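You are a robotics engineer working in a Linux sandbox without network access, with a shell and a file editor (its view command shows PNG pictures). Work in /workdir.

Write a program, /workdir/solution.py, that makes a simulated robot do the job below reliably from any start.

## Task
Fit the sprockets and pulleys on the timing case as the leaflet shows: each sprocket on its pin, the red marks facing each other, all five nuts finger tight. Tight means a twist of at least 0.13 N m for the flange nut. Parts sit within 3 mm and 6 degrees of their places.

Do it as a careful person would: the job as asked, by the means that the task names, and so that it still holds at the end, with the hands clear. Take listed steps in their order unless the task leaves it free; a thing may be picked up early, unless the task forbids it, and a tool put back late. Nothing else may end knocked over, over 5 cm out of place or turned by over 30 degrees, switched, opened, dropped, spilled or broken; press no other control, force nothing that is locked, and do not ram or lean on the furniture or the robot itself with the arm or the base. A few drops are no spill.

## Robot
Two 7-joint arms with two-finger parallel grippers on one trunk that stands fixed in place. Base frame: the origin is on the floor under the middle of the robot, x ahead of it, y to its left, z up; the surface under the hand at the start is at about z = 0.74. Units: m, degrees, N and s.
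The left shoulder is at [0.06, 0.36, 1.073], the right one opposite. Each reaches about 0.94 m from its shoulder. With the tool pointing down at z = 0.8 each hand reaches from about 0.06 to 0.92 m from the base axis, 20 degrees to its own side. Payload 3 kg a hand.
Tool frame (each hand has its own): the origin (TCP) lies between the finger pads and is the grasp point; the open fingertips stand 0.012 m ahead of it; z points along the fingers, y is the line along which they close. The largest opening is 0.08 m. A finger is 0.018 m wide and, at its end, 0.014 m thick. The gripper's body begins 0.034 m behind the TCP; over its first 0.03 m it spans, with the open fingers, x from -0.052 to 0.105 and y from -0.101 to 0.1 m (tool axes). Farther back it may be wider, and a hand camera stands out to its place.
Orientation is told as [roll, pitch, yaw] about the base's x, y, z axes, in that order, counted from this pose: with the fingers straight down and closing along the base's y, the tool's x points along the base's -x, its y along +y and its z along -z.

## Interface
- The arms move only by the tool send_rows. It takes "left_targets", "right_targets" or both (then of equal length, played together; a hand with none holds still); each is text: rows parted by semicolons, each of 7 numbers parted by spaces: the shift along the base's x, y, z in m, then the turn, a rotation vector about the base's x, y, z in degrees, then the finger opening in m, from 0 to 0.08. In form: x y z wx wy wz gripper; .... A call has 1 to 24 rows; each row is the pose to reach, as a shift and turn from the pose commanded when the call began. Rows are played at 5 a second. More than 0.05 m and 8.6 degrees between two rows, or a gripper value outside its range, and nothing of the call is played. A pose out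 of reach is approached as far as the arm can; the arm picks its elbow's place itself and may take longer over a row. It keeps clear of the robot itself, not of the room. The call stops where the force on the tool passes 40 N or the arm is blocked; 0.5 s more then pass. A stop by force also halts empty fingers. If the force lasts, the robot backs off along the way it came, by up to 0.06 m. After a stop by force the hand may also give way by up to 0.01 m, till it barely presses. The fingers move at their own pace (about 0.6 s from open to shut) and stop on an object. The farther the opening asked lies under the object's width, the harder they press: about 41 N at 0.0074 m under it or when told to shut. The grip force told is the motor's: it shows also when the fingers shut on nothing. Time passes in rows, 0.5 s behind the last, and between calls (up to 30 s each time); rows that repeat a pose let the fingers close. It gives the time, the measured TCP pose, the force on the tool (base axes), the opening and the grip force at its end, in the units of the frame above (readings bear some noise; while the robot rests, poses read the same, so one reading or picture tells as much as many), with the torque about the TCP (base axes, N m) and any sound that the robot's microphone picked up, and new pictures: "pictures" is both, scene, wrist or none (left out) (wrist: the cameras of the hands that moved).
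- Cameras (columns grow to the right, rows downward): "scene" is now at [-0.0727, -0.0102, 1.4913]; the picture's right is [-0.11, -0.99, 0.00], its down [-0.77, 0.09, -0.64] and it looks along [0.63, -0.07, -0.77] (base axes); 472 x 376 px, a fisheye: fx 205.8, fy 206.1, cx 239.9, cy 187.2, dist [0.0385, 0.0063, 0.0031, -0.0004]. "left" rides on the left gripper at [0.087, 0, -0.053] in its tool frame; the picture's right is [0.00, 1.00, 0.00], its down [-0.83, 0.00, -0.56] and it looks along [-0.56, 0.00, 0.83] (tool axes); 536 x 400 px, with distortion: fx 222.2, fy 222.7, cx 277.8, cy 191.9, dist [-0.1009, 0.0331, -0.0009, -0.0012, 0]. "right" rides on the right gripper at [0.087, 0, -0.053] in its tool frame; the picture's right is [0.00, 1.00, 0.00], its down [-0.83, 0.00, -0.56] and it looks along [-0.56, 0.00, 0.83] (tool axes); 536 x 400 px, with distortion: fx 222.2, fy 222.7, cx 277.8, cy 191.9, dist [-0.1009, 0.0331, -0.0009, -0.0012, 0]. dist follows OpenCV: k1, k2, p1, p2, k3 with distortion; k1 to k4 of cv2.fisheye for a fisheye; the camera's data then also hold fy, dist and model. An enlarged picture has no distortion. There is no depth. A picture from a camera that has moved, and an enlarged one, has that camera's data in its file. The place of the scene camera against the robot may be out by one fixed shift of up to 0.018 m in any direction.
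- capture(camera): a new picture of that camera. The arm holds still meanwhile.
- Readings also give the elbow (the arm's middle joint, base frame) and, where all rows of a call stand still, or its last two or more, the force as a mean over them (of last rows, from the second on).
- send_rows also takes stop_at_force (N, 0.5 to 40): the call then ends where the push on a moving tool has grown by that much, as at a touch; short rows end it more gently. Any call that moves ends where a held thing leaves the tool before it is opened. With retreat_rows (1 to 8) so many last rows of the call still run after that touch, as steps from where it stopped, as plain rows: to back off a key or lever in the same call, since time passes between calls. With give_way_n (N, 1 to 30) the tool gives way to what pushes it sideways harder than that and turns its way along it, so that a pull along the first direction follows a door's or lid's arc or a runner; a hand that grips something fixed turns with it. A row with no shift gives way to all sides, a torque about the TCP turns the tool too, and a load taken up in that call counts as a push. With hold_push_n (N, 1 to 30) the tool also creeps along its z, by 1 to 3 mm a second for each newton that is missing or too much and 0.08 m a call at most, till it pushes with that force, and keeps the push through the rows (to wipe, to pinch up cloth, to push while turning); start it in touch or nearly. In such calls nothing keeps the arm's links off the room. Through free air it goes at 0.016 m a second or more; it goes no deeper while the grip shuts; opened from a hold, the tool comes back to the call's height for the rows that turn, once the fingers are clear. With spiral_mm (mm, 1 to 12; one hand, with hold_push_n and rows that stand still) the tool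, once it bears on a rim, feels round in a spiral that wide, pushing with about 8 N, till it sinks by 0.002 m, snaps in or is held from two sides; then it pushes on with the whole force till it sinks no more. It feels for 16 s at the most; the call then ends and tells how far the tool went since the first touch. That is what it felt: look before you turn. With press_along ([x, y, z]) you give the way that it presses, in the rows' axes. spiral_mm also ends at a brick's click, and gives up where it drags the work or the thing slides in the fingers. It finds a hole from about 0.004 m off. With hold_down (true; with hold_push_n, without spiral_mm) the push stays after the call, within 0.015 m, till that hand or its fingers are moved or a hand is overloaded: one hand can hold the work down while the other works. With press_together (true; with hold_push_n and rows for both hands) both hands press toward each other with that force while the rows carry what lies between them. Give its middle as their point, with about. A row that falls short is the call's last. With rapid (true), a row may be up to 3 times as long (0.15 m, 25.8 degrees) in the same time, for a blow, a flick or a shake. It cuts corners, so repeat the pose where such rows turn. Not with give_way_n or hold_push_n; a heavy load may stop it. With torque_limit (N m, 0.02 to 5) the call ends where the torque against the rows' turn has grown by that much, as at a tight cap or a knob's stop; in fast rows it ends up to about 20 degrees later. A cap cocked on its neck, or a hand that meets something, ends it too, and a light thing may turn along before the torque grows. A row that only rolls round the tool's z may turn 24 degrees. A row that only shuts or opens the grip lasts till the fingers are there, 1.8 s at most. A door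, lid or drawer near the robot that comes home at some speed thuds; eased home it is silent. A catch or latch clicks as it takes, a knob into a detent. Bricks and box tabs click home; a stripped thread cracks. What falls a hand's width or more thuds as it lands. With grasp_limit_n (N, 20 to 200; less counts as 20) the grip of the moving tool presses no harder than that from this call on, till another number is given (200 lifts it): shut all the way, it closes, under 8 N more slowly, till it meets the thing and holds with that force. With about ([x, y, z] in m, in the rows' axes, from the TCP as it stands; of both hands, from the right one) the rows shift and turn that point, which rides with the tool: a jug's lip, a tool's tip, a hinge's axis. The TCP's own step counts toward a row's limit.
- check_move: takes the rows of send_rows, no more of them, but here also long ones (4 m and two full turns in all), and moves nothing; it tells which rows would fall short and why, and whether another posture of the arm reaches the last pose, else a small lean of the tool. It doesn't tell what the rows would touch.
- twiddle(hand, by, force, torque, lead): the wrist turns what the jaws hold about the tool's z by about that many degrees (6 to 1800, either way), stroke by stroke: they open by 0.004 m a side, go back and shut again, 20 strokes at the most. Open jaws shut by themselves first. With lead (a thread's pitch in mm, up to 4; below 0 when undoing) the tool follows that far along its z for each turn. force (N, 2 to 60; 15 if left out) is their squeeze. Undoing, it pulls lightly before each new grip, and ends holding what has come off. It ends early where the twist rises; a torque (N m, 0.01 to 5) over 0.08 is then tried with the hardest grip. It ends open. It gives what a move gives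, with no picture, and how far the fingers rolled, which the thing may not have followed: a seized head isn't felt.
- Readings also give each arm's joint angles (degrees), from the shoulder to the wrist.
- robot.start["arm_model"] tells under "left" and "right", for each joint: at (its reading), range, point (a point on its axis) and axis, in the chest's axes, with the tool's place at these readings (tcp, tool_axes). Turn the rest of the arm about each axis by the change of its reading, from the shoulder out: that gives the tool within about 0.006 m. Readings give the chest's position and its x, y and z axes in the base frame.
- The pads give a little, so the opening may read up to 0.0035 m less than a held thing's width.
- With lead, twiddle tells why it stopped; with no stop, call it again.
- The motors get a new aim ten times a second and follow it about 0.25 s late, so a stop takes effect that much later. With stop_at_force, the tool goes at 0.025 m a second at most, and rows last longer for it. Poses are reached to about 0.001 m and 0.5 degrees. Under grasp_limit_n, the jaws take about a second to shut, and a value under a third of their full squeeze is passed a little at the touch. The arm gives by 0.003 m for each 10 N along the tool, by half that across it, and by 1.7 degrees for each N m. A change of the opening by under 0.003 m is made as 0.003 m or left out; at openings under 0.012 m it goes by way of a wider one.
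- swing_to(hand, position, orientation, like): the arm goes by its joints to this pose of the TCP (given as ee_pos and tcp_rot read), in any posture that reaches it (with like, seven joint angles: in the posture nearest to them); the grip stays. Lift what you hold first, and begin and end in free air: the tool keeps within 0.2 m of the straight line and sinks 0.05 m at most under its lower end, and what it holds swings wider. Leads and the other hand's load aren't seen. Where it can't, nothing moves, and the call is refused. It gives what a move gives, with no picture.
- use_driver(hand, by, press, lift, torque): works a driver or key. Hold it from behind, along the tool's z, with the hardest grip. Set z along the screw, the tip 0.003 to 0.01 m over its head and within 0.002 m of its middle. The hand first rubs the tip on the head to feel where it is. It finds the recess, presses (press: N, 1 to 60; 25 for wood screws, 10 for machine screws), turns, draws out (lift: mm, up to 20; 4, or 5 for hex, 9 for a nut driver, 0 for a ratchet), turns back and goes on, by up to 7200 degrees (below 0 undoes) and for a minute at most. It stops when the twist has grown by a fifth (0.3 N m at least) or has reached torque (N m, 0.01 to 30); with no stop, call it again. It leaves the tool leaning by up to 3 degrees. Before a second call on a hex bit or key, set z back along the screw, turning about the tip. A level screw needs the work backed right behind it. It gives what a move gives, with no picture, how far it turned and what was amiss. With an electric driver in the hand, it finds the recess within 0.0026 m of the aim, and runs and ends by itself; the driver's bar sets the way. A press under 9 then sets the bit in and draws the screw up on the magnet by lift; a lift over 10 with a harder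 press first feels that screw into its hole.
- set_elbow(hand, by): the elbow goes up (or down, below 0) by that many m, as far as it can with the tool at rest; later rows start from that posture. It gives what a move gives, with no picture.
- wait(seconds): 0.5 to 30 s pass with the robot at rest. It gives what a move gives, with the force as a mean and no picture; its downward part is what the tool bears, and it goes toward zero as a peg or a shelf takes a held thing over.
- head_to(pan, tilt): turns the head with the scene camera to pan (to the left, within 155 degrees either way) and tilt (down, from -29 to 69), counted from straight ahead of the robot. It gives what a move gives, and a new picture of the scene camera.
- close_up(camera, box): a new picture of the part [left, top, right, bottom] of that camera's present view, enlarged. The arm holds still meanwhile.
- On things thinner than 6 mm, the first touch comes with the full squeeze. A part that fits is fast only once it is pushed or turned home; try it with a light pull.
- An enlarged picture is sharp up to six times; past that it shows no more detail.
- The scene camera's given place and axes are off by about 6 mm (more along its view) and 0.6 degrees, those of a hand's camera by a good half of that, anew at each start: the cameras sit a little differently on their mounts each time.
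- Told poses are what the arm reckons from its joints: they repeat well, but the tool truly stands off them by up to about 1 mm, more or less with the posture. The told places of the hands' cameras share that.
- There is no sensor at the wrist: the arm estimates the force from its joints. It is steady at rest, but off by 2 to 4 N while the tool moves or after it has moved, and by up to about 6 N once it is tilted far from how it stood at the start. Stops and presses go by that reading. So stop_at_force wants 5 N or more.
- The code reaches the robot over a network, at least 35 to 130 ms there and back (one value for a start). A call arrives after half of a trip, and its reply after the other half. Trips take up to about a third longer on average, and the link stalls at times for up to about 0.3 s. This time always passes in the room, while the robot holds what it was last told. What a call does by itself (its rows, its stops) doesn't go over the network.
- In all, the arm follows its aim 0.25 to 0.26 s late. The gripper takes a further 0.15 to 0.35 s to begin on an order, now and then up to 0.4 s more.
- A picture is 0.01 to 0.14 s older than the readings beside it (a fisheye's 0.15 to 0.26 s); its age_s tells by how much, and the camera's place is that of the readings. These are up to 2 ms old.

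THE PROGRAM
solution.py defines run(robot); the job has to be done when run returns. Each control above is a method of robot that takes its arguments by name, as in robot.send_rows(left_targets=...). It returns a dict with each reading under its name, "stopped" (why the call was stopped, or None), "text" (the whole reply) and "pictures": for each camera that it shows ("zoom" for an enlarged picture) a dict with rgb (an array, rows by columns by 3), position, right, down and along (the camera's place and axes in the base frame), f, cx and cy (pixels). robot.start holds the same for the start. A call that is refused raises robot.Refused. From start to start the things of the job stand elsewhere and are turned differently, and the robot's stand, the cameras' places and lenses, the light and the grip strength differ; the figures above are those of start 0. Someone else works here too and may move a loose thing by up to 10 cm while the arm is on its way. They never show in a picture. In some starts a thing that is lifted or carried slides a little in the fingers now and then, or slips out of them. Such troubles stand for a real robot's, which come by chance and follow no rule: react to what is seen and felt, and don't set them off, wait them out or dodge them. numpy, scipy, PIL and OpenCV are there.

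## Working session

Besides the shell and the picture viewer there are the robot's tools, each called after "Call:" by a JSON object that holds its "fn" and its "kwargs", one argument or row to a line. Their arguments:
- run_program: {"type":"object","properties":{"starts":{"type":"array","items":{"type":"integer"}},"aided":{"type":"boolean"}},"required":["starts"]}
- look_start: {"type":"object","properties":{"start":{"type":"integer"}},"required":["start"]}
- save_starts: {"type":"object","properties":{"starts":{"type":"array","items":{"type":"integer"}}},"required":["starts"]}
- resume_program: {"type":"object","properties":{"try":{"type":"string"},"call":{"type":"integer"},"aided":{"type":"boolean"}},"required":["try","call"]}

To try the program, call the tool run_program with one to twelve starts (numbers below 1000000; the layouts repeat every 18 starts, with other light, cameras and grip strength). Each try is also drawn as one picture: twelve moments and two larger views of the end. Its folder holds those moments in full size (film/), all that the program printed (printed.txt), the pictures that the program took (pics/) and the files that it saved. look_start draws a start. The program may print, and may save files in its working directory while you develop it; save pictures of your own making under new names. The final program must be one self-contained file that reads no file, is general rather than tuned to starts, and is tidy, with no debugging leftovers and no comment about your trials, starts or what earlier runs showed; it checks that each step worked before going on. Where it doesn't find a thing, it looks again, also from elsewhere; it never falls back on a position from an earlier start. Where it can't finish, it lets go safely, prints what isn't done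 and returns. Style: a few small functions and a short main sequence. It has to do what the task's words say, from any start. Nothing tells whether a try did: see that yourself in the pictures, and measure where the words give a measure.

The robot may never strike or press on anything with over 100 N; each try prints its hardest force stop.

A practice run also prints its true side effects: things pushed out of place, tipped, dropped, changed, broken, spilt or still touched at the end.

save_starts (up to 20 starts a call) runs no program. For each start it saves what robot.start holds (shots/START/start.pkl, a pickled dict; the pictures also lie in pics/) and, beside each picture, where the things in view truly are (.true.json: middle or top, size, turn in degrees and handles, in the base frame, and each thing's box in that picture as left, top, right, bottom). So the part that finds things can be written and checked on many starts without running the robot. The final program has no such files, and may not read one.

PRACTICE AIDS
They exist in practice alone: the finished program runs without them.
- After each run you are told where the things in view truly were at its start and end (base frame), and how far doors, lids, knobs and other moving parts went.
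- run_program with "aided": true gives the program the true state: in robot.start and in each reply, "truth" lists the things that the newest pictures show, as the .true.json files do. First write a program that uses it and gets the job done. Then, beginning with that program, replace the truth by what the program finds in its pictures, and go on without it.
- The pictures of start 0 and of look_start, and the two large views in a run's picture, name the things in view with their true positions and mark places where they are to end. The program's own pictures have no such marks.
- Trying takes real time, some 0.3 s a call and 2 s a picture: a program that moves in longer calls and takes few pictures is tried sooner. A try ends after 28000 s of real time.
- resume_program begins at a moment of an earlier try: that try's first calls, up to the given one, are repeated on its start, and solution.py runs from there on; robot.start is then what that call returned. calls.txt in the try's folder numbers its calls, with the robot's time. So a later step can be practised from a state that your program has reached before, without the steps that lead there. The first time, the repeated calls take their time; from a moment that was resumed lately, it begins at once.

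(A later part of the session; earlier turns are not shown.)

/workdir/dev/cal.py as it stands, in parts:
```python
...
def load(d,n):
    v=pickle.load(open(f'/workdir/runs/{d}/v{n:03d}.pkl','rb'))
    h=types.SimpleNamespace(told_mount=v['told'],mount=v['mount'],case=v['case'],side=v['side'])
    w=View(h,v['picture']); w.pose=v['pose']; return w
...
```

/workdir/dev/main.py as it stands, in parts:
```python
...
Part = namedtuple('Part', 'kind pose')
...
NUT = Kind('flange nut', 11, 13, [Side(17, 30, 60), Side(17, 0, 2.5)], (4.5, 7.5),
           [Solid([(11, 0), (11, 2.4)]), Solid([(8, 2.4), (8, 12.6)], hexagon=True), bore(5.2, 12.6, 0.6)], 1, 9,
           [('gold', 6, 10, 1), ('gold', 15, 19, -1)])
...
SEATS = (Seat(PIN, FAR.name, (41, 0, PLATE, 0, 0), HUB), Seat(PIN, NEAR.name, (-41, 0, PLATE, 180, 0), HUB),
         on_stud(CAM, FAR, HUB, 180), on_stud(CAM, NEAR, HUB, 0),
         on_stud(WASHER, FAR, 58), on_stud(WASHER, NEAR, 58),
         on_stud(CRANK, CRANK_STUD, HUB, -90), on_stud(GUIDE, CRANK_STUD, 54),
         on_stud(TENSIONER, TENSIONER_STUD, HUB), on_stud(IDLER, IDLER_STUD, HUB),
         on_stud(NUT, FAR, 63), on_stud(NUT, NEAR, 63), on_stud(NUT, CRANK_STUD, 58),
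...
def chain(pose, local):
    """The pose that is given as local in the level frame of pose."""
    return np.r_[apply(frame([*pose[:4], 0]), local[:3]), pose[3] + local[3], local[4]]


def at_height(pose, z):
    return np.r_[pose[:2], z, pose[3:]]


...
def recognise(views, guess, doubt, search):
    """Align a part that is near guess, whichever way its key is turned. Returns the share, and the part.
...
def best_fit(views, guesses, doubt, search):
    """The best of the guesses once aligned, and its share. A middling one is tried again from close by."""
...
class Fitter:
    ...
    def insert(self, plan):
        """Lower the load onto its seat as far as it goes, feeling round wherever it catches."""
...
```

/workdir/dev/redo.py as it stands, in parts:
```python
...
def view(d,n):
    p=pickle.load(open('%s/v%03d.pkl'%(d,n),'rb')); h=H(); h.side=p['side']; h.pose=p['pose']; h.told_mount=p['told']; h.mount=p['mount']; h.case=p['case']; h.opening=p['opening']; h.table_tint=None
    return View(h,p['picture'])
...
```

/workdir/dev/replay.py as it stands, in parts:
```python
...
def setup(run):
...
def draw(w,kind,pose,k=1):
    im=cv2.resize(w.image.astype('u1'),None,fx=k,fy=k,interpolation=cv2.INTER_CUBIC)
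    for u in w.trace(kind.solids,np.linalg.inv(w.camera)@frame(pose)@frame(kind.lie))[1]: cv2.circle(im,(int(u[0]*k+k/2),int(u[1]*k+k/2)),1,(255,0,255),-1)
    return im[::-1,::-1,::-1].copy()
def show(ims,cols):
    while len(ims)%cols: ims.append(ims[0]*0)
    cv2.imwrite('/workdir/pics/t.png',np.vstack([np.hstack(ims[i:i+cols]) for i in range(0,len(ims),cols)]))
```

```bash
cd /workdir; sed -n 930,1296p solution.py
```

```text
        elif kind in FALLEN and grip.take[4] == grip.put[4]:  # lay it so that it is easy to tip up
            merit -= abs(wrap(TURNS - TURNS[:, None] - 180)) / 30
        i, j = np.unravel_index(merit.argmax(), merit.shape)
        if merit[i, j] > best_merit:
            turn, best_merit = np.array([0, 0, 0, TURNS[i], 0]), merit[i, j]
            best = Plan(hand, part, grip._replace(take=grip.take + turn, put=grip.put + turn),
                        goal + (0, 0, 0, TURNS[j] - TURNS[i], 0), seat)
    return best


def options(bench, part, seat):
    """(goal, seat, grips) for what can be done with a part, the most direct first."""
    kind = part.kind
    if kind not in FALLEN and part.pose[4] == 0:
        yield chain(bench.case, seat.pose), seat, carrying_grips(kind, kind.tips[:1], [(0, -3 * (kind is PIN))])
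    spots = bench.free_spots()
    if kind in FALLEN:
        yield from ((spot, None, tipping_grips(kind)) for spot in spots + [part.pose])
    choices = [carrying_grips(kind, kind.tips, AWKWARD) + carrying_grips(kind, kind.tips[:1], STRETCHED)]
    if bench.in_dish(part.pose):
        choices.append(carrying_grips(kind, [min(9.5, kind.height - 3.5)], AWKWARD))
    if kind.name == NUT.name:
        choices.append(carrying_grips(kind, kind.tips[:1], CRAMPED))
    yield from ((spot, None, grips) for grips in choices for spot in spots[:2])
    if part.pose[2] < bench.floor(part.pose) + 13:
        yield from ((goal, None, dragging_grips(kind)) for goal in bench.ways_out(part))


def make_plan(bench, hands, part, seat):
    plans = (best_plan(bench, hands, part, *option) for option in options(bench, part, seat))
    return next((plan for plan in plans if plan), None)


# ------------------------------------------------------------------ the work

class Fitter:
    """The two hands at the bench."""

    def __init__(self, robot):
        self.robot, self.bench, self.surveys = robot, Bench(), 0
        self.hands = [Hand(robot, side) for side in ('left', 'right')]
        self.busy, self.approached = self.hands[0], None

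    def travel(self, hand, goal, rest=0):
        """Rise, and go to a pose over the table."""
        if hand.pose[2] < TRAVEL - 4:
            hand.go(at_height(hand.pose, TRAVEL), stride=25)
        for stop in self.bench.route(hand, goal):
            hand.go(stop)
        hand.go(goal, rest=rest)

    def park(self, hand):
        """Take a hand out of the way, and undo the drift of its elbow, which winds the shoulder up to its stops."""
        goal = np.array([350, hand.shoulder[1] * 1.5, OVERVIEW, 0, 0])
        try:
            if np.linalg.norm(hand.pose[:3] - goal[:3]) > 10:
                self.travel(hand, goal)
        except OutOfReach:
            hand.swing(goal)
        if abs(hand.joints[2]) > 10:
            with suppress(self.robot.Refused):
                hand.swing(goal)

    def use(self, hand):
        """Get the other hand out of this one's way."""
        for other in self.hands:
            if other is not hand:
                self.park(other)
        self.busy = hand
        return hand

    def overview(self):
        """Pictures of the whole table, from somewhat different places each time."""
        shift_x, shift_y = ((0, 0), (35, 50), (-60, -50))[self.surveys % 3]
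        self.surveys, views = self.surveys + 1, []
        for hand in sorted(self.hands, key=lambda h: h.pose[2]):
            own, side = [], np.sign(self.use(hand).shoulder[1])
            for x, y in ((420, 145), (690, 145), (690, 445), (420, 445)):
                self.travel(hand, np.array([x + shift_x, side * y + shift_y, OVERVIEW, 0, 0]), rest=1)
                own.append(hand.look())
            maps = (view.from_above() for view in own)
            hand.table_tint = np.median(np.vstack([tint(image)[seen & (abs(MAP_Y) < 500)] for image, seen in maps]), 0)
            views += own
        return views

    def survey(self, views=None):
        views = views or self.overview()
        self.bench.map_furniture(views)
        self.bench.find_parts(views)

    def calibrate(self, hand):
        """Measure, from several sides of the studs, where the case is and how the camera sits on the hand."""
        def mount(values):
            return hand.told_mount @ rigid(Rotation.from_rotvec(values[8:], degrees=True).as_matrix(), values[5:8])

        def place(values, view):
            return np.linalg.inv(view.tool @ mount(values)) @ frame(values[:5])

        views, side = [], np.sign(self.use(hand).shoulder[1])
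        for x, height, turn, tilt in ((-50, 200, 0, 20), (-50, 135, 85, 0), (-70, 200, 40, -20), (-70, 135, 0, -20),
                                      (-50, 200, -45, 0), (-50, 135, -95, 0)):
            pose = chain(self.bench.case, (x, -60, height, 0, tilt))
            pose[3] = hand.bearing(pose) + side * turn
            self.travel(hand, pose, rest=3)
            views.append(hand.look())
        values = np.r_[self.bench.case, np.zeros(6)]
        for _ in range(6):
            before = values
            values, share = align(views, CASE, place, before, (5, 5, 2, 1, 0, 3, 3, 3, .4, .4, .4), search=(12, 12))
            if share > 0.6 and abs(values - before).max() < 1:
                hand.mount, hand.case = mount(values), values[:5]
                return True
        return False

    def prepare(self):
        """Find the case, calibrate both cameras on it and find the parts."""
        for hand in self.hands:
            hand.go(at_height(hand.pose, OVERVIEW))
        for _ in range(3):
            views = self.overview()
            self.bench.case = find_case(views)
            if self.bench.case is not None:
                self.bench.map_furniture(views)
                if all(self.calibrate(hand) for hand in self.hands[::-1]):
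                    self.bench.case = np.mean([hand.case for hand in self.hands], 0)
                    return self.survey(views)
        raise Trouble('the timing case is not to be made out')

    def locate(self, hand, part, yaw, guesses, expected, doubt, search=(0, 0)):
        """The guess that the camera bears out, made exact. If it is faint or unexpected, looks from elsewhere too."""
        views, shift = [], (0, 0, hand.case[2] - self.bench.case[2], 0, 0)
        guesses = [Part(kind, pose + shift) for kind, pose in guesses]
        for pose in self.bench.viewpoints(hand, part, yaw):
            self.travel(self.use(hand), pose, rest=3)
            views = views[-1:] + [hand.look(part.pose[:3] + (0, 0, part.kind.height / 2), part.kind.radius + 24)]
            share, found = best_fit(views, guesses, doubt, search)
            if share < 0.55 and len(views) > 1 and any(search):
                propped_share, propped = best_fit(views, leanings(guesses), (9, 9, 4, 25, 10), search)
                if propped_share > max(share, 0.4) + 0.1 and (share < 0.4 or abs(propped.pose[4]) > 4):
                    return propped
            if share > 0.4 and len(views) > 1 or share > 0.55 and expected(found):
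                return found
        return None

    def examine(self, hand, part, yaw):
        """Have a close look at a loose part, and note how it truly lies."""
        found = self.locate(hand, part, yaw, self.bench.postures(part), lambda p: p.kind not in FALLEN,
                            (9, 9, 0, 10, 0), (18, 18))
        if found is None:
            self.bench.misses.append(part)
            raise Trouble('it is not where it was seen')
        self.bench.loose = [found if other is part else other for other in self.bench.loose]
        return found

    def inspect(self, seat):
        """The part on this seat, home or not; None if there is none."""
        if seat is not self.approached:
            return None
        hand, kind = self.busy, seat.kind
        home = Part(kind, at_height(chain(hand.case, seat.pose), self.bench.case[2] + seat.pose[2]))
        guesses = [Part(kind, home.pose + (0, 0, up, 0, 0)) for up in range(0, seat.entry - seat.pose[2] + 1, 5)]
        return self.locate(hand, home, hand.pose[3], guesses, lambda p: self.is_home(p, seat), (.7, .7, 2.5, 5, 0))

    def is_home(self, part, seat):
        error = part.pose - chain(self.busy.case, seat.pose)
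        return abs(error[2]) < 5 and (part.kind not in KEYED or abs(wrap(error[3])) < 6)

    def choose(self, seat):
        """Look at the loose parts for this seat, the nearest first, until there is a plan for one."""
        if abs(self.busy.joints[2]) > 70:
            self.park(self.busy)
        bench, goal = self.bench, chain(self.bench.case, seat.pose)
        parts = [part for part in bench.loose if part.kind.name == seat.kind.name]
        for part in sorted(parts, key=lambda p: np.hypot(*(p.pose - goal)[:2])):
            plan = make_plan(bench, self.hands, part, seat)
            hand = plan.hand if plan else min(self.hands, key=lambda h: np.linalg.norm(h.shoulder - part.pose[:3]))
            part = self.examine(hand, part, holding(part.pose, plan.grip.take)[3] if plan else hand.bearing(part.pose))
            plan = make_plan(bench, self.hands, part, seat)
            if plan and plan.hand is not hand:
                part = self.examine(plan.hand, part, holding(part.pose, plan.grip.take)[3])
                plan = make_plan(bench, [plan.hand], part, seat)
            if plan:
                return plan
        raise Trouble('none can be gripped where it is' if parts else 'none is to be seen')

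    def reach(self, plan):
        """Bring the fingers down round the part, or onto it. Returns how much higher than planned they are."""
        hand, (kind, pose), grip = self.use(plan.hand), plan.part, plan.grip
        goal = holding(pose, grip.take)
        hand.jaws = min(80, grip.side.width + grip.spare + 2 * abs(grip.take[1]))
        self.travel(hand, at_height(goal, TRAVEL))
        hand.settle(at_height(goal, goal[2] + kind.height - min(kind.tips) + 5 + abs(pose[4]) / 4))
        hand.move(goal, stride=5, rest=2, stop_at_force=10)
        self.bench.fumbles = np.vstack([self.bench.fumbles, hand.fingertips()])
        if hand.pose[2] > goal[2] + (5 if grip.side.width else 9):
            raise Trouble('the fingers met something on the way down')
        if hand.pose[2] > goal[2] + 0.6:
            hand.move(at_height(goal, hand.pose[2] + 0.2), rest=1)
        return hand.pose[2] - goal[2]

    def pick(self, plan):
        hand, grasp = plan.hand, plan.grip.take * (1, 0, 1, 1, 1) + (0, 0, self.reach(plan), 0, 0)
        self.approached = None
        if hand.set_jaws(0) or not -4 < hand.opening - plan.grip.side.width < 2.5:
            raise Trouble('the fingers did not get hold of it')
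        hand.load, self.bench.fumbles = (plan.part.kind, grasp), NOTHING
        self.bench.loose = [part for part in self.bench.loose if part is not plan.part]
        hand.go(at_height(hand.pose, TRAVEL), stride=20)

    def drag(self, plan):
        """Draw a part that the fingers can't get round out of its corner, with their tips pressed on it."""
        hand = plan.hand
        self.reach(plan)
        hand.play([hand.pose] * 8, hold_push_n=7)
        hand.move(at_height(holding(plan.goal, plan.grip.put), hand.pose[2]), stride=2, hold_push_n=7)
        hand.go(at_height(hand.pose, TRAVEL), stride=20)
        self.bench.loose = [p._replace(pose=plan.goal) if p is plan.part else p for p in self.bench.loose]
        self.bench.fumbles = NOTHING

    def held(self, hand):
        """The grasp that the hand has of its load now."""
        kind, grasp = hand.load
        if hand.opening < 3:
            raise Trouble('it slipped out of the fingers')
        middle = apply(hand.tool @ np.linalg.inv(grasp_frame(grasp)), (0, 0, kind.height / 2))
        view, doubt = hand.look(middle, kind.radius + 14), (1, .3, .5, 3 * (kind.key is not None), 1)
        seen, share = max((align([view], kind.solids, in_hand, grasp + (0, 0, slid, 0, 0), doubt, search=(0, 3))
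                           for slid in (0, 4, 8)), key=lambda fit: fit[1] - abs(fit[0] - grasp) @ (.06, 0, .01, 0, 0))
        if kind in KEYED and seen[2] > grasp[2] + 2:  # what has slid down may have turned as well
            seen = best_turn([view], kind.solids[kind.key], in_hand, seen, range(-12, 13))
            seen, _ = align([view], kind.solids, in_hand, seen, doubt)
        return np.r_[seen[:4], grasp[4]] if share > 0.3 else grasp

    def insert(self, plan):
        """Lower the load onto its seat as far as it goes, feeling round wherever it catches."""
        hand, seat = plan.hand, plan.seat
        self.approached = seat
        pose = np.r_[chain(hand.case, seat.pose)[:3], plan.goal[3:]]
        self.travel(hand, at_height(holding(pose, hand.load[1]), TRAVEL), rest=2)
        grasp = self.held(hand)
        goal = holding(pose, grasp)
        entry = goal[2] + seat.entry - seat.pose[2]
        home = entry - 1.3 if seat.kind is NUT else goal[2] + max(0, 12 - grasp[2]) * (seat.kind is WASHER)
        hand.settle(at_height(goal, entry + 4))
        for _ in range(3):
            hand.move(at_height(goal, home - 2), stride=5, rest=1, stop_at_force=8 if seat.kind is NUT else 14)
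            caught = hand.pose[2]
            if caught < home + 1.7 and seat.kind is not NUT:
                break
            hand.play([hand.pose] * 2, hold_push_n=8, spiral_mm=3)
            goal[:2] = hand.pose[:2]
            if seat.kind is NUT or hand.pose[2] > caught - 1.5:
                break
        if hand.pose[2] > max(entry - 3.5, home + 3.5):
            raise Trouble('it does not go on')

    def resists(self, hand):
        """Whether the nut stays put when the shut jaws turn on, so that its flats force them apart."""
        step, narrowest = np.array([0, 0, 0, -5, 0]), np.inf
        if hand.slack(hand.pose + 16 * step) < 0:
            hand.go(hand.pose - 16 * step)
        hand.set_jaws(0)
        for _ in range(16):
            hand.move(hand.pose + step, rest=1)
            narrowest = min(narrowest, hand.opening)
            if 15 < narrowest < min(17.6, hand.opening - 0.9):
                return True
        return False

    def tighten(self, hand):
        hand.load = None
        for _ in range(5):
            hand.twiddle()
            if self.resists(hand):
                return
        raise Trouble('it does not come tight')

    def release(self, hand):
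        hand.load = None
        hand.move(at_height(hand.pose, hand.pose[2] + 0.4), rest=1)
        hand.set_jaws(min(80, hand.opening + 7))
        hand.go(at_height(hand.pose, max(hand.pose[2], TRAVEL)), stride=20)

    def set_down(self, hand, spot, grasp):
        """Put the hand's load on the table."""
        kind, goal = hand.load[0], holding(spot, grasp)
        self.travel(hand, at_height(goal, TRAVEL))
        hand.go(at_height(goal, goal[2] + 14), stride=25)
        hand.move(at_height(goal, goal[2] - 3), stride=2, rest=1, stop_at_force=6)
        self.release(hand)
        self.bench.loose.append(Part(kind, spot))

    def let_go(self):
        """Empty the hand, putting what it still holds on a free spot."""
        hand = self.busy
        with suppress(Trouble, self.robot.Refused):
            if hand.load and hand.opening > 3:
                spot, grasp = self.bench.free_spots()[0], hand.load[1]
                self.set_down(hand, spot + (0, 0, 0, hand.bearing(spot) - grasp[3], 0), grasp)
        with suppress(Trouble, self.robot.Refused):
            self.release(hand)
            self.park(hand)

    def fetch(self, seat, started):
        """Take up a part for this seat. One that is badly placed is first moved, or stood up."""
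        for _ in range(6):
            plan = make_plan(self.bench, [self.busy], started, seat) if started else self.choose(seat)
            if plan is None:
                break
            if plan.grip.side.width == 0:
                self.drag(plan)
                continue
            self.pick(plan)
            if plan.seat:
                return plan
            self.set_down(plan.hand, plan.goal, plan.grip.put)
            started = None
        raise Trouble('no good grip of it is to be had')

    def attempt(self, seat, started):
        """Put a part on this seat. started is the one that is on it already without being home, if any."""
        if started and seat.kind is NUT:
            plan = make_plan(self.bench, [self.busy], started, seat)
            if plan is None or plan.seat is None:
                raise Trouble('the fingers do not get round it')
            self.reach(plan)
        else:
            plan = self.fetch(seat, started)
            self.insert(plan)
        if seat.kind is NUT:
            self.tighten(plan.hand)
        self.release(plan.hand)

    def fit(self, seat):
        """Work on a seat until the camera shows its part home; after trouble, go on from how things stand."""
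        started, completed = None, False
        for count in range(9):
            try:
                if count:
                    started = self.inspect(seat)
                    if started and completed and self.is_home(started, seat):
                        self.bench.fitted.append(seat)
                        return
                    if started is None:
                        self.survey()
                completed = False
                self.attempt(seat, started)
                completed = True
            except (Trouble, self.robot.Refused) as trouble:
                print(f'{seat.kind.name} at the {seat.where} stud: {trouble}')
                self.let_go()
        raise Trouble('too many attempts')


def run(robot):
    fitter = Fitter(robot)
    try:
        fitter.prepare()
        for seat in SEATS:
            fitter.fit(seat)
    except (Trouble, robot.Refused) as trouble:
        fitter.let_go()
        missing = [f'{seat.kind.name} ({seat.where})' for seat in SEATS if seat not in fitter.bench.fitted]
        print(f'Stopped: {trouble}. Not fitted: {", ".join(missing)}.')
    for hand in fitter.hands:
        with suppress(Trouble, robot.Refused):
            fitter.park(hand)
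```

```bash
cd /workdir; ls runs/045_start247; sed -n '520,800p' runs/045_start247/calls.txt | cut -c1-170; cat dev/pm.py; cat dev/replay.py
```

```text
calls.txt
film
film.png
pics
printed.txt
solution.py
520 1293.3 s send_rows
521 1293.3 s close_up
522 1295.5 s send_rows
523 1295.6 s close_up
524 1298.0 s send_rows
525 1298.0 s close_up
526 1300.2 s send_rows
527 1300.3 s close_up
528 1301.5 s send_rows
529 1302.8 s swing_to
530 1305.9 s send_rows
531 1306.0 s close_up
532 1308.3 s send_rows
533 1308.3 s close_up
534 1310.7 s send_rows
535 1310.8 s close_up
536 1312.9 s send_rows
537 1313.0 s close_up
538 1316.8 s send_rows
539 1318.2 s swing_to
540 1322.4 s send_rows
541 1322.5 s close_up
542 1325.4 s send_rows
543 1327.2 s send_rows
544 1328.5 s send_rows
545 1330.1 s send_rows
546 1331.2 s send_rows
547 1333.0 s send_rows
548 1335.0 s send_rows
549 1335.0 s close_up
550 1336.5 s send_rows
551 1337.8 s send_rows
552 1355.1 s send_rows
553 1380.1 s twiddle
554 1381.1 s send_rows
555 1382.1 s send_rows
556 1383.0 s send_rows
557 1384.0 s send_rows
558 1385.0 s send_rows
559 1385.9 s send_rows
560 1387.0 s send_rows
561 1388.0 s send_rows
562 1388.9 s send_rows
563 1389.9 s send_rows
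564 1390.8 s send_rows
565 1391.8 s send_rows
566 1392.8 s send_rows
567 1393.7 s send_rows
568 1394.7 s send_rows
569 1395.7 s send_rows
570 1396.6 s send_rows
571 1398.7 s twiddle
572 1401.5 s send_rows
573 1402.5 s send_rows
574 1403.5 s send_rows
575 1404.4 s send_rows
576 1405.4 s send_rows
577 1406.3 s send_rows
578 1407.3 s send_rows
579 1408.3 s send_rows
580 1409.2 s send_rows
581 1410.2 s send_rows
582 1411.2 s send_rows
583 1412.1 s send_rows
584 1413.2 s send_rows
585 1414.1 s send_rows
586 1415.1 s send_rows
587 1416.0 s send_rows
588 1417.0 s send_rows
589 1418.0 s send_rows
590 1420.0 s twiddle
591 1422.8 s send_rows
592 1423.8 s send_rows
593 1424.8 s send_rows
594 1425.8 s send_rows
595 1426.8 s send_rows
596 1427.7 s send_rows
597 1428.7 s send_rows
598 1429.7 s send_rows
599 1430.6 s send_rows
600 1431.6 s send_rows
601 1432.6 s send_rows
602 1433.5 s send_rows
603 1434.5 s send_rows
604 1435.5 s send_rows
605 1436.4 s send_rows
606 1437.4 s send_rows
607 1438.3 s send_rows
608 1439.3 s send_rows
609 1441.4 s twiddle
610 1444.2 s send_rows
611 1445.1 s send_rows
612 1446.1 s send_rows
613 1447.0 s send_rows
614 1448.0 s send_rows
615 1449.0 s send_rows
616 1450.0 s send_rows
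617 1450.9 s send_rows
618 1451.9 s send_rows
619 1452.8 s send_rows
620 1453.8 s send_rows
621 1454.8 s send_rows
622 1455.8 s send_rows
623 1456.7 s send_rows
624 1457.7 s send_rows
625 1458.6 s send_rows
626 1459.6 s send_rows
627 1460.6 s send_rows
628 1462.6 s twiddle
629 1465.4 s send_rows
630 1466.3 s send_rows
631 1467.3 s send_rows
632 1468.3 s send_rows
633 1469.2 s send_rows
634 1470.2 s send_rows
635 1471.2 s send_rows
636 1472.1 s send_rows
637 1473.1 s send_rows
638 1474.1 s send_rows
639 1475.0 s send_rows
640 1476.0 s send_rows
641 1477.0 s send_rows
642 1478.0 s send_rows
643 1479.0 s send_rows
644 1480.0 s send_rows
645 1480.9 s send_rows
646 1481.9 s send_rows
647 1482.9 s send_rows
648 1484.4 s send_rows
649 1485.6 s send_rows
650 1489.4 s send_rows
651 1490.8 s swing_to
652 1495.1 s send_rows
653 1495.2 s close_up
654 1498.3 s send_rows
655 1499.6 s send_rows
656 1501.0 s send_rows
657 1502.4 s send_rows
658 1503.9 s send_rows
659 1504.9 s send_rows
660 1516.7 s twiddle
661 1519.5 s send_rows
662 1520.8 s send_rows
663 1521.8 s send_rows
664 1522.8 s send_rows
665 1523.7 s send_rows
666 1524.7 s send_rows
667 1525.7 s send_rows
668 1526.6 s send_rows
669 1527.6 s send_rows
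670 1528.9 s send_rows
671 1530.1 s send_rows
672 1531.5 s send_rows
673 1531.5 s close_up
674 1534.7 s send_rows
675 1534.8 s close_up
676 1539.8 s send_rows
677 1539.8 s close_up
678 1544.0 s send_rows
679 1544.1 s close_up
680 1546.3 s send_rows
681 1546.3 s close_up
682 1548.7 s send_rows
683 1548.8 s close_up
684 1550.9 s send_rows
685 1551.0 s close_up
686 1552.6 s send_rows
687 1554.0 s swing_to
688 1557.5 s send_rows
689 1557.6 s close_up
690 1559.9 s send_rows
691 1559.9 s close_up
692 1562.5 s send_rows
693 1562.5 s close_up
694 1564.7 s send_rows
695 1564.7 s close_up
696 1568.2 s send_rows
697 1569.5 s swing_to
698 1574.1 s send_rows
699 1574.9 s send_rows
700 1574.9 s close_up
701 1577.2 s send_rows
702 1579.0 s send_rows
703 1580.6 s send_rows
704 1582.0 s send_rows
705 1583.8 s send_rows
706 1586.4 s send_rows
707 1586.5 s close_up
708 1588.0 s send_rows
709 1589.1 s send_rows
710 1606.3 s send_rows
711 1607.3 s send_rows
712 1608.1 s send_rows
713 1609.8 s send_rows
714 1611.2 s send_rows
715 1614.0 s send_rows
716 1614.9 s send_rows
717 1616.1 s send_rows
718 1617.9 s send_rows
719 1618.8 s send_rows
720 1620.2 s send_rows
721 1621.0 s send_rows
722 1624.5 s send_rows
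723 1628.9 s send_rows
724 1629.0 s close_up
725 1631.0 s send_rows
726 1632.4 s send_rows
727 1633.9 s send_rows
728 1634.9 s send_rows
729 1647.0 s twiddle
730 1649.8 s send_rows
731 1651.1 s send_rows
732 1652.1 s send_rows
733 1653.1 s send_rows
734 1654.0 s send_rows
735 1655.0 s send_rows
736 1656.0 s send_rows
737 1656.9 s send_rows
738 1658.6 s send_rows
739 1660.6 s send_rows
740 1661.7 s send_rows
741 1663.1 s send_rows
742 1663.2 s close_up
743 1667.8 s send_rows
744 1669.0 s swing_to
745 1673.4 s send_rows
746 1673.5 s close_up
747 1679.3 s send_rows
748 1683.3 s send_rows
749 1683.3 s close_up
750 1685.6 s send_rows
751 1687.3 s send_rows
752 1688.7 s send_rows
753 1690.1 s send_rows
754 1691.6 s send_rows
755 1692.8 s send_rows
756 1694.6 s send_rows
757 1696.3 s send_rows
758 1696.4 s close_up
759 1698.0 s send_rows
760 1699.1 s send_rows
761 1710.3 s send_rows
762 1760.7 s twiddle
763 1762.1 s send_rows
764 1763.0 s send_rows
765 1764.0 s send_rows
766 1765.0 s send_rows
767 1765.9 s send_rows
768 1766.9 s send_rows
769 1767.9 s send_rows
770 1768.8 s send_rows
771 1769.8 s send_rows
772 1770.7 s send_rows
773 1771.7 s send_rows
774 1772.7 s send_rows
775 1773.6 s send_rows
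776 1774.6 s send_rows
777 1775.5 s send_rows
778 1776.5 s send_rows
779 1777.5 s send_rows
780 1827.0 s twiddle
781 1829.8 s send_rows
782 1831.2 s send_rows
783 1832.1 s send_rows
784 1833.1 s send_rows
785 1834.0 s send_rows
786 1835.0 s send_rows
787 1836.7 s send_rows
788 1837.7 s send_rows
789 1838.7 s send_rows
790 1839.6 s send_rows
791 1840.6 s send_rows
792 1841.6 s send_rows
793 1842.6 s send_rows
794 1843.5 s send_rows
795 1844.5 s send_rows
796 1845.5 s send_rows
797 1846.4 s send_rows
798 1847.4 s send_rows
799 1895.0 s twiddle
800 1897.8 s send_rows
# montage of a plain run's pictures: pm.py cols width RUNDIR n n n ...
import sys,cv2,numpy as np
cols,w=int(sys.argv[1]),int(sys.argv[2]); ims=[]; run=None
for a in sys.argv[3:]:
    if 'start' in a: run=a; continue
    im=cv2.imread('/workdir/runs/%s/pics/%03d_zoom.png'%(run,int(a)))[::-1,::-1]
    im=cv2.resize(im,(w,int(w*400/536)),interpolation=cv2.INTER_AREA); cv2.putText(im,a,(5,22),0,.7,(0,255,255),2); ims.append(im)
while len(ims)%cols: ims.append(ims[0]*0)
cv2.imwrite('/workdir/pics/t.png',np.vstack([np.hstack(ims[i:i+cols]) for i in range(0,len(ims),cols)]))
# rebuilds a plain run's calibration and views offline
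import sys,glob,json,pickle,os; from main import *
import main
np.set_printoptions(precision=2,suppress=True,linewidth=220)
class Stub:
    class Refused(Exception): pass
def pic(run,n):
    d=json.load(open('/workdir/runs/%s/pics/%03d_zoom.json'%(run,n))); d['rgb']=cv2.imread('/workdir/runs/%s/pics/%03d_zoom.png'%(run,n))[...,::-1].copy(); return d
def numbers(run): return sorted(int(os.path.basename(f).split('_')[0]) for f in glob.glob('/workdir/runs/%s/pics/*zoom.png'%run))
def setup(run):
    r=Stub(); r.start=pickle.load(open('/workdir/shots/0/start.pkl','rb'))
    f='/workdir/shots/%s/start.pkl'%run.split('start')[1]
    if os.path.exists(f): r.start=pickle.load(open(f,'rb'))
    F=Fitter(r); N=numbers(run); H={h.side:h for h in F.hands}
    def overview(ns):
        V=[]
        for own in (ns[:4],ns[4:]):
            h=H['left' if np.mean([pic(run,n)['position'][1] for n in own])>0 else 'right']
            own=[View(h,pic(run,n)) for n in own]; maps=(v.from_above() for v in own)
            h.table_tint=np.median(np.vstack([tint(image)[seen & (abs(MAP_Y) < 500)] for image, seen in maps]), 0); V+=own
        return V
    F.ov=overview; V=overview(N[:8])
    cache='/workdir/runs/%s/cal.pkl'%run
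    if os.path.exists(cache):
        for s,(m,c) in pickle.load(open(cache,'rb')).items(): H[s].mount,H[s].case=m,c
    else:
        F.bench.case=find_case(V); F.travel=lambda *a,**k:None; F.park=lambda h:None
        it=iter(N[8:20])
        for h in F.hands[::-1]:
            h.look=lambda h=h: View(h,pic(run,next(it))); F.calibrate(h)
        pickle.dump({s:(h.mount,h.case) for s,h in H.items()},open(cache,'wb'))
    F.bench.case=np.mean([h.case for h in F.hands],0); F.H=H; F.N=N; F.V=V
    F.view=lambda side,n: View(H[side],pic(run,n))
    return F
def draw(w,kind,pose,k=1):
    im=cv2.resize(w.image.astype('u1'),None,fx=k,fy=k,interpolation=cv2.INTER_CUBIC)
    for u in w.trace(kind.solids,np.linalg.inv(w.camera)@frame(pose)@frame(kind.lie))[1]: cv2.circle(im,(int(u[0]*k+k/2),int(u[1]*k+k/2)),1,(255,0,255),-1)
    return im[::-1,::-1,::-1].copy()
def show(ims,cols):
    while len(ims)%cols: ims.append(ims[0]*0)
    cv2.imwrite('/workdir/pics/t.png',np.vstack([np.hstack(ims[i:i+cols]) for i in range(0,len(ims),cols)]))
```

```bash
cd /workdir; ls runs/045_start247/pics | grep png | tr '\n' ' ' | cut -c1-4000; echo; sed -n '470,521p' runs/045_start247/calls.txt | tr '\n' ';'
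```

```text
000_left.png 000_right.png 000_scene.png 007_zoom.png 009_zoom.png 012_zoom.png 014_zoom.png 019_zoom.png 021_zoom.png 023_zoom.png 026_zoom.png 029_zoom.png 031_zoom.png 034_zoom.png 036_zoom.png 039_zoom.png 041_zoom.png 047_zoom.png 050_zoom.png 052_zoom.png 055_zoom.png 057_zoom.png 060_zoom.png 063_zoom.png 071_zoom.png 085_zoom.png 087_zoom.png 098_zoom.png 106_zoom.png 110_zoom.png 118_zoom.png 126_zoom.png 128_zoom.png 138_zoom.png 148_zoom.png 150_zoom.png 158_zoom.png 168_zoom.png 170_zoom.png 178_zoom.png 186_zoom.png 189_zoom.png 194_zoom.png 203_zoom.png 211_zoom.png 216_zoom.png 227_zoom.png 240_zoom.png 243_zoom.png 250_zoom.png 262_zoom.png 264_zoom.png 272_zoom.png 281_zoom.png 285_zoom.png 294_zoom.png 349_zoom.png 353_zoom.png 364_zoom.png 366_zoom.png 368_zoom.png 370_zoom.png 373_zoom.png 375_zoom.png 377_zoom.png 379_zoom.png 382_zoom.png 388_zoom.png 399_zoom.png 454_zoom.png 456_zoom.png 464_zoom.png 518_zoom.png 520_zoom.png 522_zoom.png 524_zoom.png 526_zoom.png 528_zoom.png 530_zoom.png 533_zoom.png 535_zoom.png 537_zoom.png 539_zoom.png 543_zoom.png 550_zoom.png 568_zoom.png 570_zoom.png 572_zoom.png 574_zoom.png 576_zoom.png 578_zoom.png 580_zoom.png 584_zoom.png 587_zoom.png 589_zoom.png 591_zoom.png 595_zoom.png 603_zoom.png 709_zoom.png 730_zoom.png 732_zoom.png 734_zoom.png 736_zoom.png 738_zoom.png 740_zoom.png 742_zoom.png 746_zoom.png 748_zoom.png 750_zoom.png 752_zoom.png 757_zoom.png 764_zoom.png 782_zoom.png 800_zoom.png 804_zoom.png 807_zoom.png 817_zoom.png 871_zoom.png 873_zoom.png 887_zoom.png 894_zoom.png 948_zoom.png 

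470 1196.5 s close_up;471 1200.7 s send_rows;472 1200.7 s close_up;473 1202.9 s send_rows;474 1202.9 s close_up;475 1205.3 s send_rows;476 1205.3 s close_up;477 1207.5 s send_rows;478 1207.6 s close_up;479 1208.6 s send_rows;480 1211.8 s send_rows;481 1211.9 s close_up;482 1214.8 s send_rows;483 1214.8 s close_up;484 1218.0 s send_rows;485 1218.0 s close_up;486 1220.2 s send_rows;487 1220.3 s close_up;488 1224.0 s send_rows;489 1225.3 s swing_to;490 1228.9 s send_rows;491 1229.0 s close_up;492 1231.1 s send_rows;493 1232.8 s send_rows;494 1234.4 s send_rows;495 1235.6 s send_rows;496 1237.3 s send_rows;497 1239.5 s send_rows;498 1239.5 s close_up;499 1241.1 s send_rows;500 1242.3 s send_rows;501 1259.5 s send_rows;502 1260.5 s send_rows;503 1261.3 s send_rows;504 1263.2 s send_rows;505 1264.6 s send_rows;506 1267.1 s send_rows;507 1268.0 s send_rows;508 1269.2 s send_rows;509 1271.0 s send_rows;510 1271.9 s send_rows;511 1273.1 s send_rows;512 1273.8 s send_rows;513 1277.4 s send_rows;514 1281.8 s send_rows;515 1281.9 s close_up;516 1285.1 s send_rows;517 1285.2 s close_up;518 1290.0 s send_rows;519 1290.1 s close_up;520 1293.3 s send_rows;521 1293.3 s close_up;
```

```bash
cd /workdir; python dev/pm.py 6 320 045_start247 454 456 464 518 520 522 543 550 568 570 572 595 603 709 730 732 734 757 764 782 800 804 807 817
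```

```text
(no output)
```

View /workdir/pics/t.png

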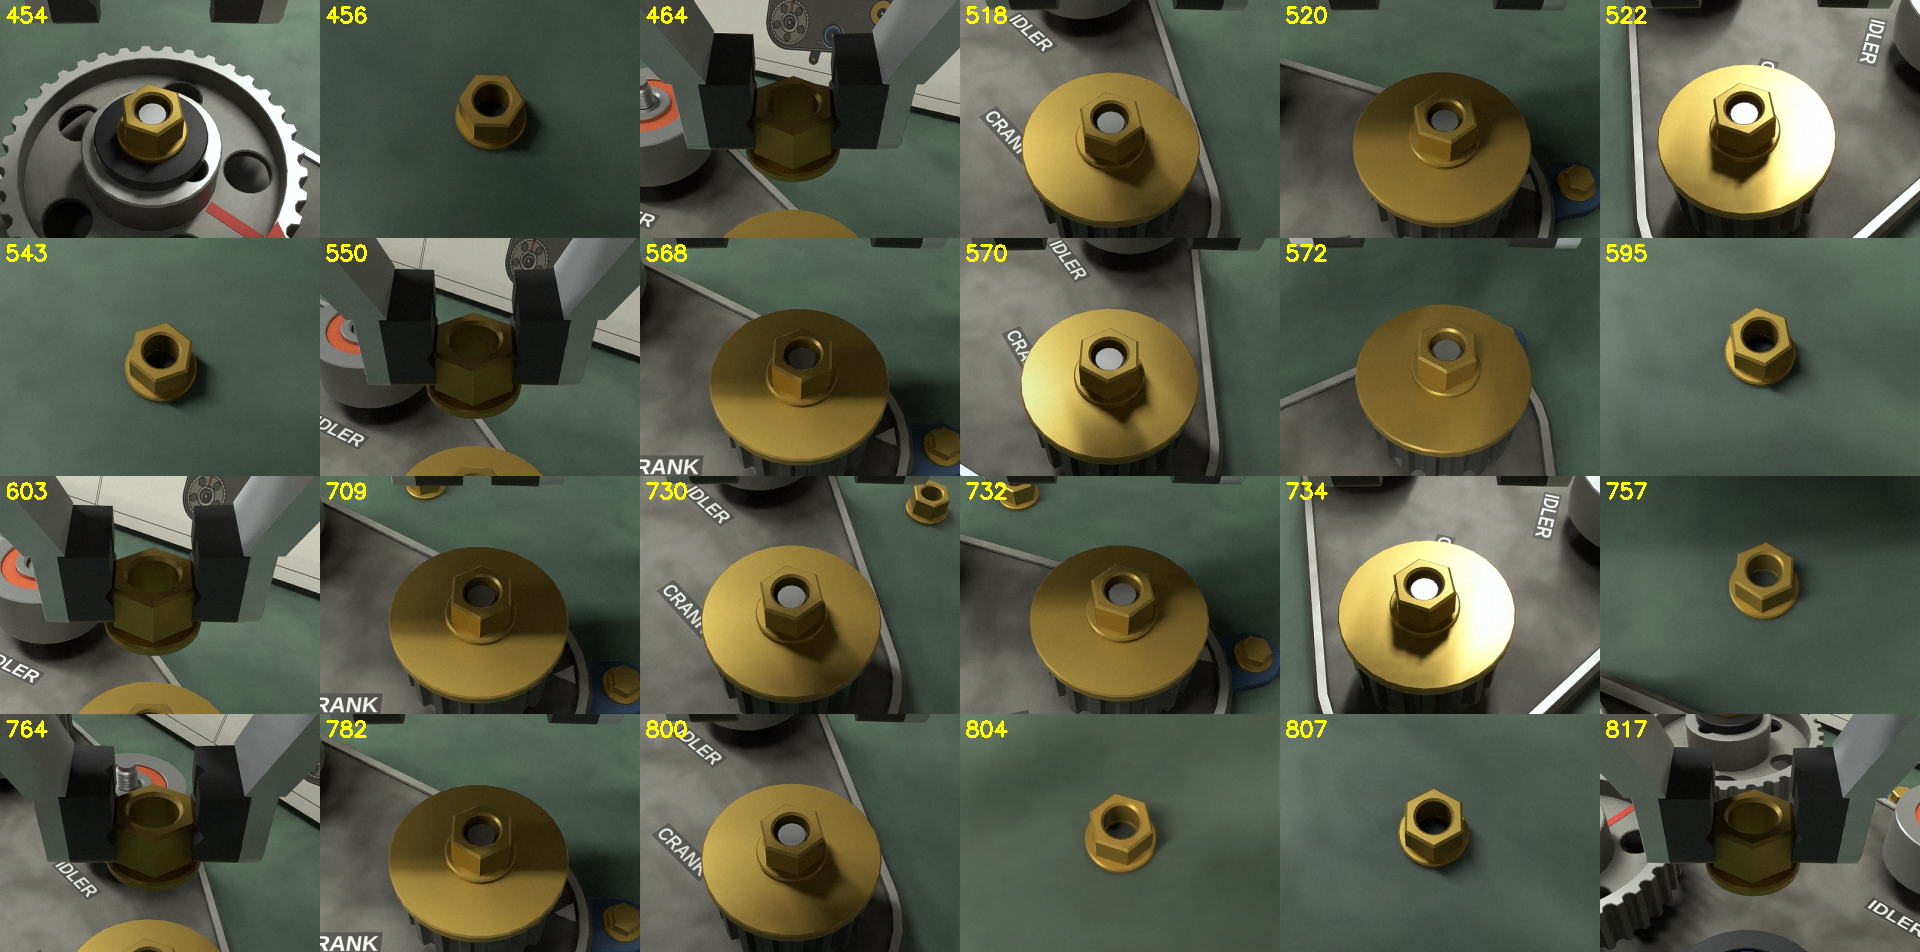

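```bash
cd /workdir/dev; cat > /tmp/r247.py <<'EOF'
import sys; sys.path.insert(0,'/workdir/dev')
from replay import *
run='045_start247'
F=setup(run)
print('case',F.bench.case,[h.case for h in F.hands])
seat=SEATS[12]
ims=[]
for side in ('right','left'):
  hand=F.H[side]
  for ns in ([518],[520],[522],[518,520],[520,522],[568],[570],[572],[709],[730],[732],[734],[782],[800]):
    views=[F.view(side,n) for n in ns]
    home=Part(NUT, at_height(chain(hand.case, seat.pose), F.bench.case[2]+seat.pose[2]))
    shift=(0,0,hand.case[2]-F.bench.case[2],0,0)
    guesses=[Part(NUT, home.pose+(0,0,up,0,0)+shift) for up in range(0,seat.entry-seat.pose[2]+1,5)]
    share,found=best_fit(views,guesses,(.7,.7,2.5,5,0),(0,0))
    print(side,ns,round(share,2),found.pose-chain(hand.case,seat.pose),[round(recognise(views,g,(.7,.7,2.5,5,0),(0,0))[0],2) for g in guesses])
    if len(ns)==1 and side=='right': ims.append(cv2.resize(draw(views[0],NUT,found.pose),(480,358)))
show(ims,4)
EOF
python /tmp/r247.py; python - <<'EOF'
import json
for n in (464,518,520,522,550,568): print(n, json.load(open('/workdir/runs/045_start247/pics/%03d_zoom.json'%n)))
EOF
```

```text
case [660.23 163.92 740.98   0.4    0.  ] [array([659.22, 162.94, 741.35,   0.12,   0.  ]), array([661.25, 164.9 , 740.61,   0.69,   0.  ])]
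right [518] 0.24 [ 0.71 -0.56 -0.02 20.8   0.  ] [np.float64(0.24), np.float64(0.17), np.float64(0.22)]
right [520] 0.62 [-0.75 -1.42 -3.16 87.33  0.  ] [np.float64(0.31), np.float64(0.16), np.float64(0.24)]
right [522] 0.36 [-0.8  -0.25  1.84 39.43  0.  ] [np.float64(0.31), np.float64(0.26), np.float64(0.22)]
right [518, 520] 0.28 [-0.63 -0.27 -0.04 42.61  0.  ] [np.float64(0.28), np.float64(0.17), np.float64(0.22)]
right [520, 522] 0.28 [-0.56 -0.44  0.54 15.08  0.  ] [np.float64(0.28), np.float64(0.12), np.float64(0.2)]
right [568] 0.24 [-0.01  0.03 -0.45 36.94  0.  ] [np.float64(0.24), np.float64(0.17), np.float64(0.17)]
right [570] 0.3 [-0.3   0.36 -1.48 -1.49  0.  ] [np.float64(0.3), np.float64(0.18), np.float64(0.27)]
right [572] 0.25 [ 0.2   0.05  0.54 34.57  0.  ] [np.float64(0.25), np.float64(0.24), np.float64(0.19)]
right [709] 0.62 [ -1.05  -1.13  -2.19 206.8    0.  ] [np.float64(0.53), np.float64(0.15), np.float64(0.17)]
right [730] 0.25 [ 0.43 -0.25  9.44 51.32  0.  ] [np.float64(0.24), np.float64(0.18), np.float64(0.25)]
right [732] 0.62 [-0.26 -1.13 -2.95 87.27  0.  ] [np.float64(0.51), np.float64(0.28), np.float64(0.2)]
right [734] 0.37 [ -0.62  -0.51   2.38 100.16   0.  ] [np.float64(0.32), np.float64(0.33), np.float64(0.24)]
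right [782] 0.6 [-0.76 -0.78 -2.57 88.29  0.  ] [np.float64(0.32), np.float64(0.19), np.float64(0.17)]
right [800] 0.66 [-1.67  0.77 -2.79 82.79  0.  ] [np.float64(0.48), np.float64(0.15), np.float64(0.24)]
left [518] 0.66 [ 0.09  0.35 -5.11 32.91  0.  ] [np.float64(0.35), np.float64(0.12), np.float64(0.19)]
left [520] 0.23 [ 0.19 -0.26  7.03 32.86  0.  ] [np.float64(0.16), np.float64(0.23), np.float64(0.12)]
left [522] 0.3 [-0.03 -0.23 -1.94 33.38  0.  ] [np.float64(0.3), np.float64(0.25), np.float64(0.2)]
left [518, 520] 0.23 [-0.02 -0.18 -1.54 23.67  0.  ] [np.float64(0.23), np.float64(0.16), np.float64(0.17)]
left [520, 522] 0.25 [ 0.41 -0.42 -1.56 29.3   0.  ] [np.float64(0.25), np.float64(0.24), np.float64(0.13)]
left [568] 0.2 [-0.09 -0.19 -1.43  3.31  0.  ] [np.float64(0.2), np.float64(0.17), np.float64(0.19)]
left [570] 0.67 [ 0.18 -0.39 -4.18 27.9   0.  ] [np.float64(0.38), np.float64(0.13), np.float64(0.22)]
left [572] 0.23 [-0.44 -0.38  5.13 53.72  0.  ] [np.float64(0.17), np.float64(0.23), np.float64(0.16)]
left [709] 0.22 [ 0.1  -0.24 -0.02  2.66  0.  ] [np.float64(0.22), np.float64(0.22), np.float64(0.17)]
left [730] 0.69 [-0.2   0.11 -4.1  27.56  0.  ] [np.float64(0.36), np.float64(0.16), np.float64(0.16)]
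left [732] 0.28 [-0.24 -0.03 -1.28  0.65  0.  ] [np.float64(0.28), np.float64(0.2), np.float64(0.18)]
left [734] 0.28 [ 0.15 -0.12 -1.84 33.92  0.  ] [np.float64(0.28), np.float64(0.24), np.float64(0.18)]
left [782] 0.24 [-0.09 -0.21 -0.34  2.56  0.  ] [np.float64(0.24), np.float64(0.16), np.float64(0.22)]
left [800] 0.73 [-0.52  0.02 -3.28 24.19  0.  ] [np.float64(0.33), np.float64(0.16), np.float64(0.18)]
464 {'position': [0.583, -0.0898, 0.9177], 'right': [-0.3495, 0.937, -0.0027], 'down': [0.7742, 0.2904, 0.5622], 'along': [0.5275, 0.1945, -0.8269], 'f': 756.2, 'cx': 286.3, 'cy': -47.9, 'age_s': 0.035}
518 {'position': [0.6069, -0.1253, 0.9176], 'right': [-0.7508, 0.6605, 0.0007], 'down': [0.5439, 0.6178, 0.5678], 'along': [0.3746, 0.4266, -0.8232], 'f': 780.2, 'cx': 281.3, 'cy': 177.2, 'age_s': 0.043}
520 {'position': [0.5792, -0.0423, 0.9171], 'right': [0.1949, 0.9808, 0.0018], 'down': [0.8085, -0.1617, 0.5659], 'along': [0.5553, -0.1088, -0.8245], 'f': 780.2, 'cx': 281.3, 'cy': 177.2, 'age_s': 0.028}
522 {'position': [0.693, -0.1418, 0.9188], 'right': [-0.9467, -0.3224, -0.001], 'down': [-0.2677, 0.7845, 0.5593], 'along': [-0.1795, 0.5297, -0.829], 'f': 794.5, 'cx': 276.0, 'cy': 176.9, 'age_s': 0.04}
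550 {'position': [0.5895, -0.1035, 0.9178], 'right': [-0.5071, 0.8619, 0.0066], 'down': [0.7135, 0.4155, 0.5641], 'along': [0.4834, 0.2908, -0.8257], 'f': 756.8, 'cx': 284.6, 'cy': -44.5, 'age_s': 0.04}
568 {'position': [0.5771, -0.0598, 0.9178], 'right': [-0.0005, 1.0, -0.0043], 'down': [0.8273, 0.0028, 0.5617], 'along': [0.5617, -0.0033, -0.8273], 'f': 787.3, 'cx': 275.9, 'cy': 175.3, 'age_s': 0.02}
```

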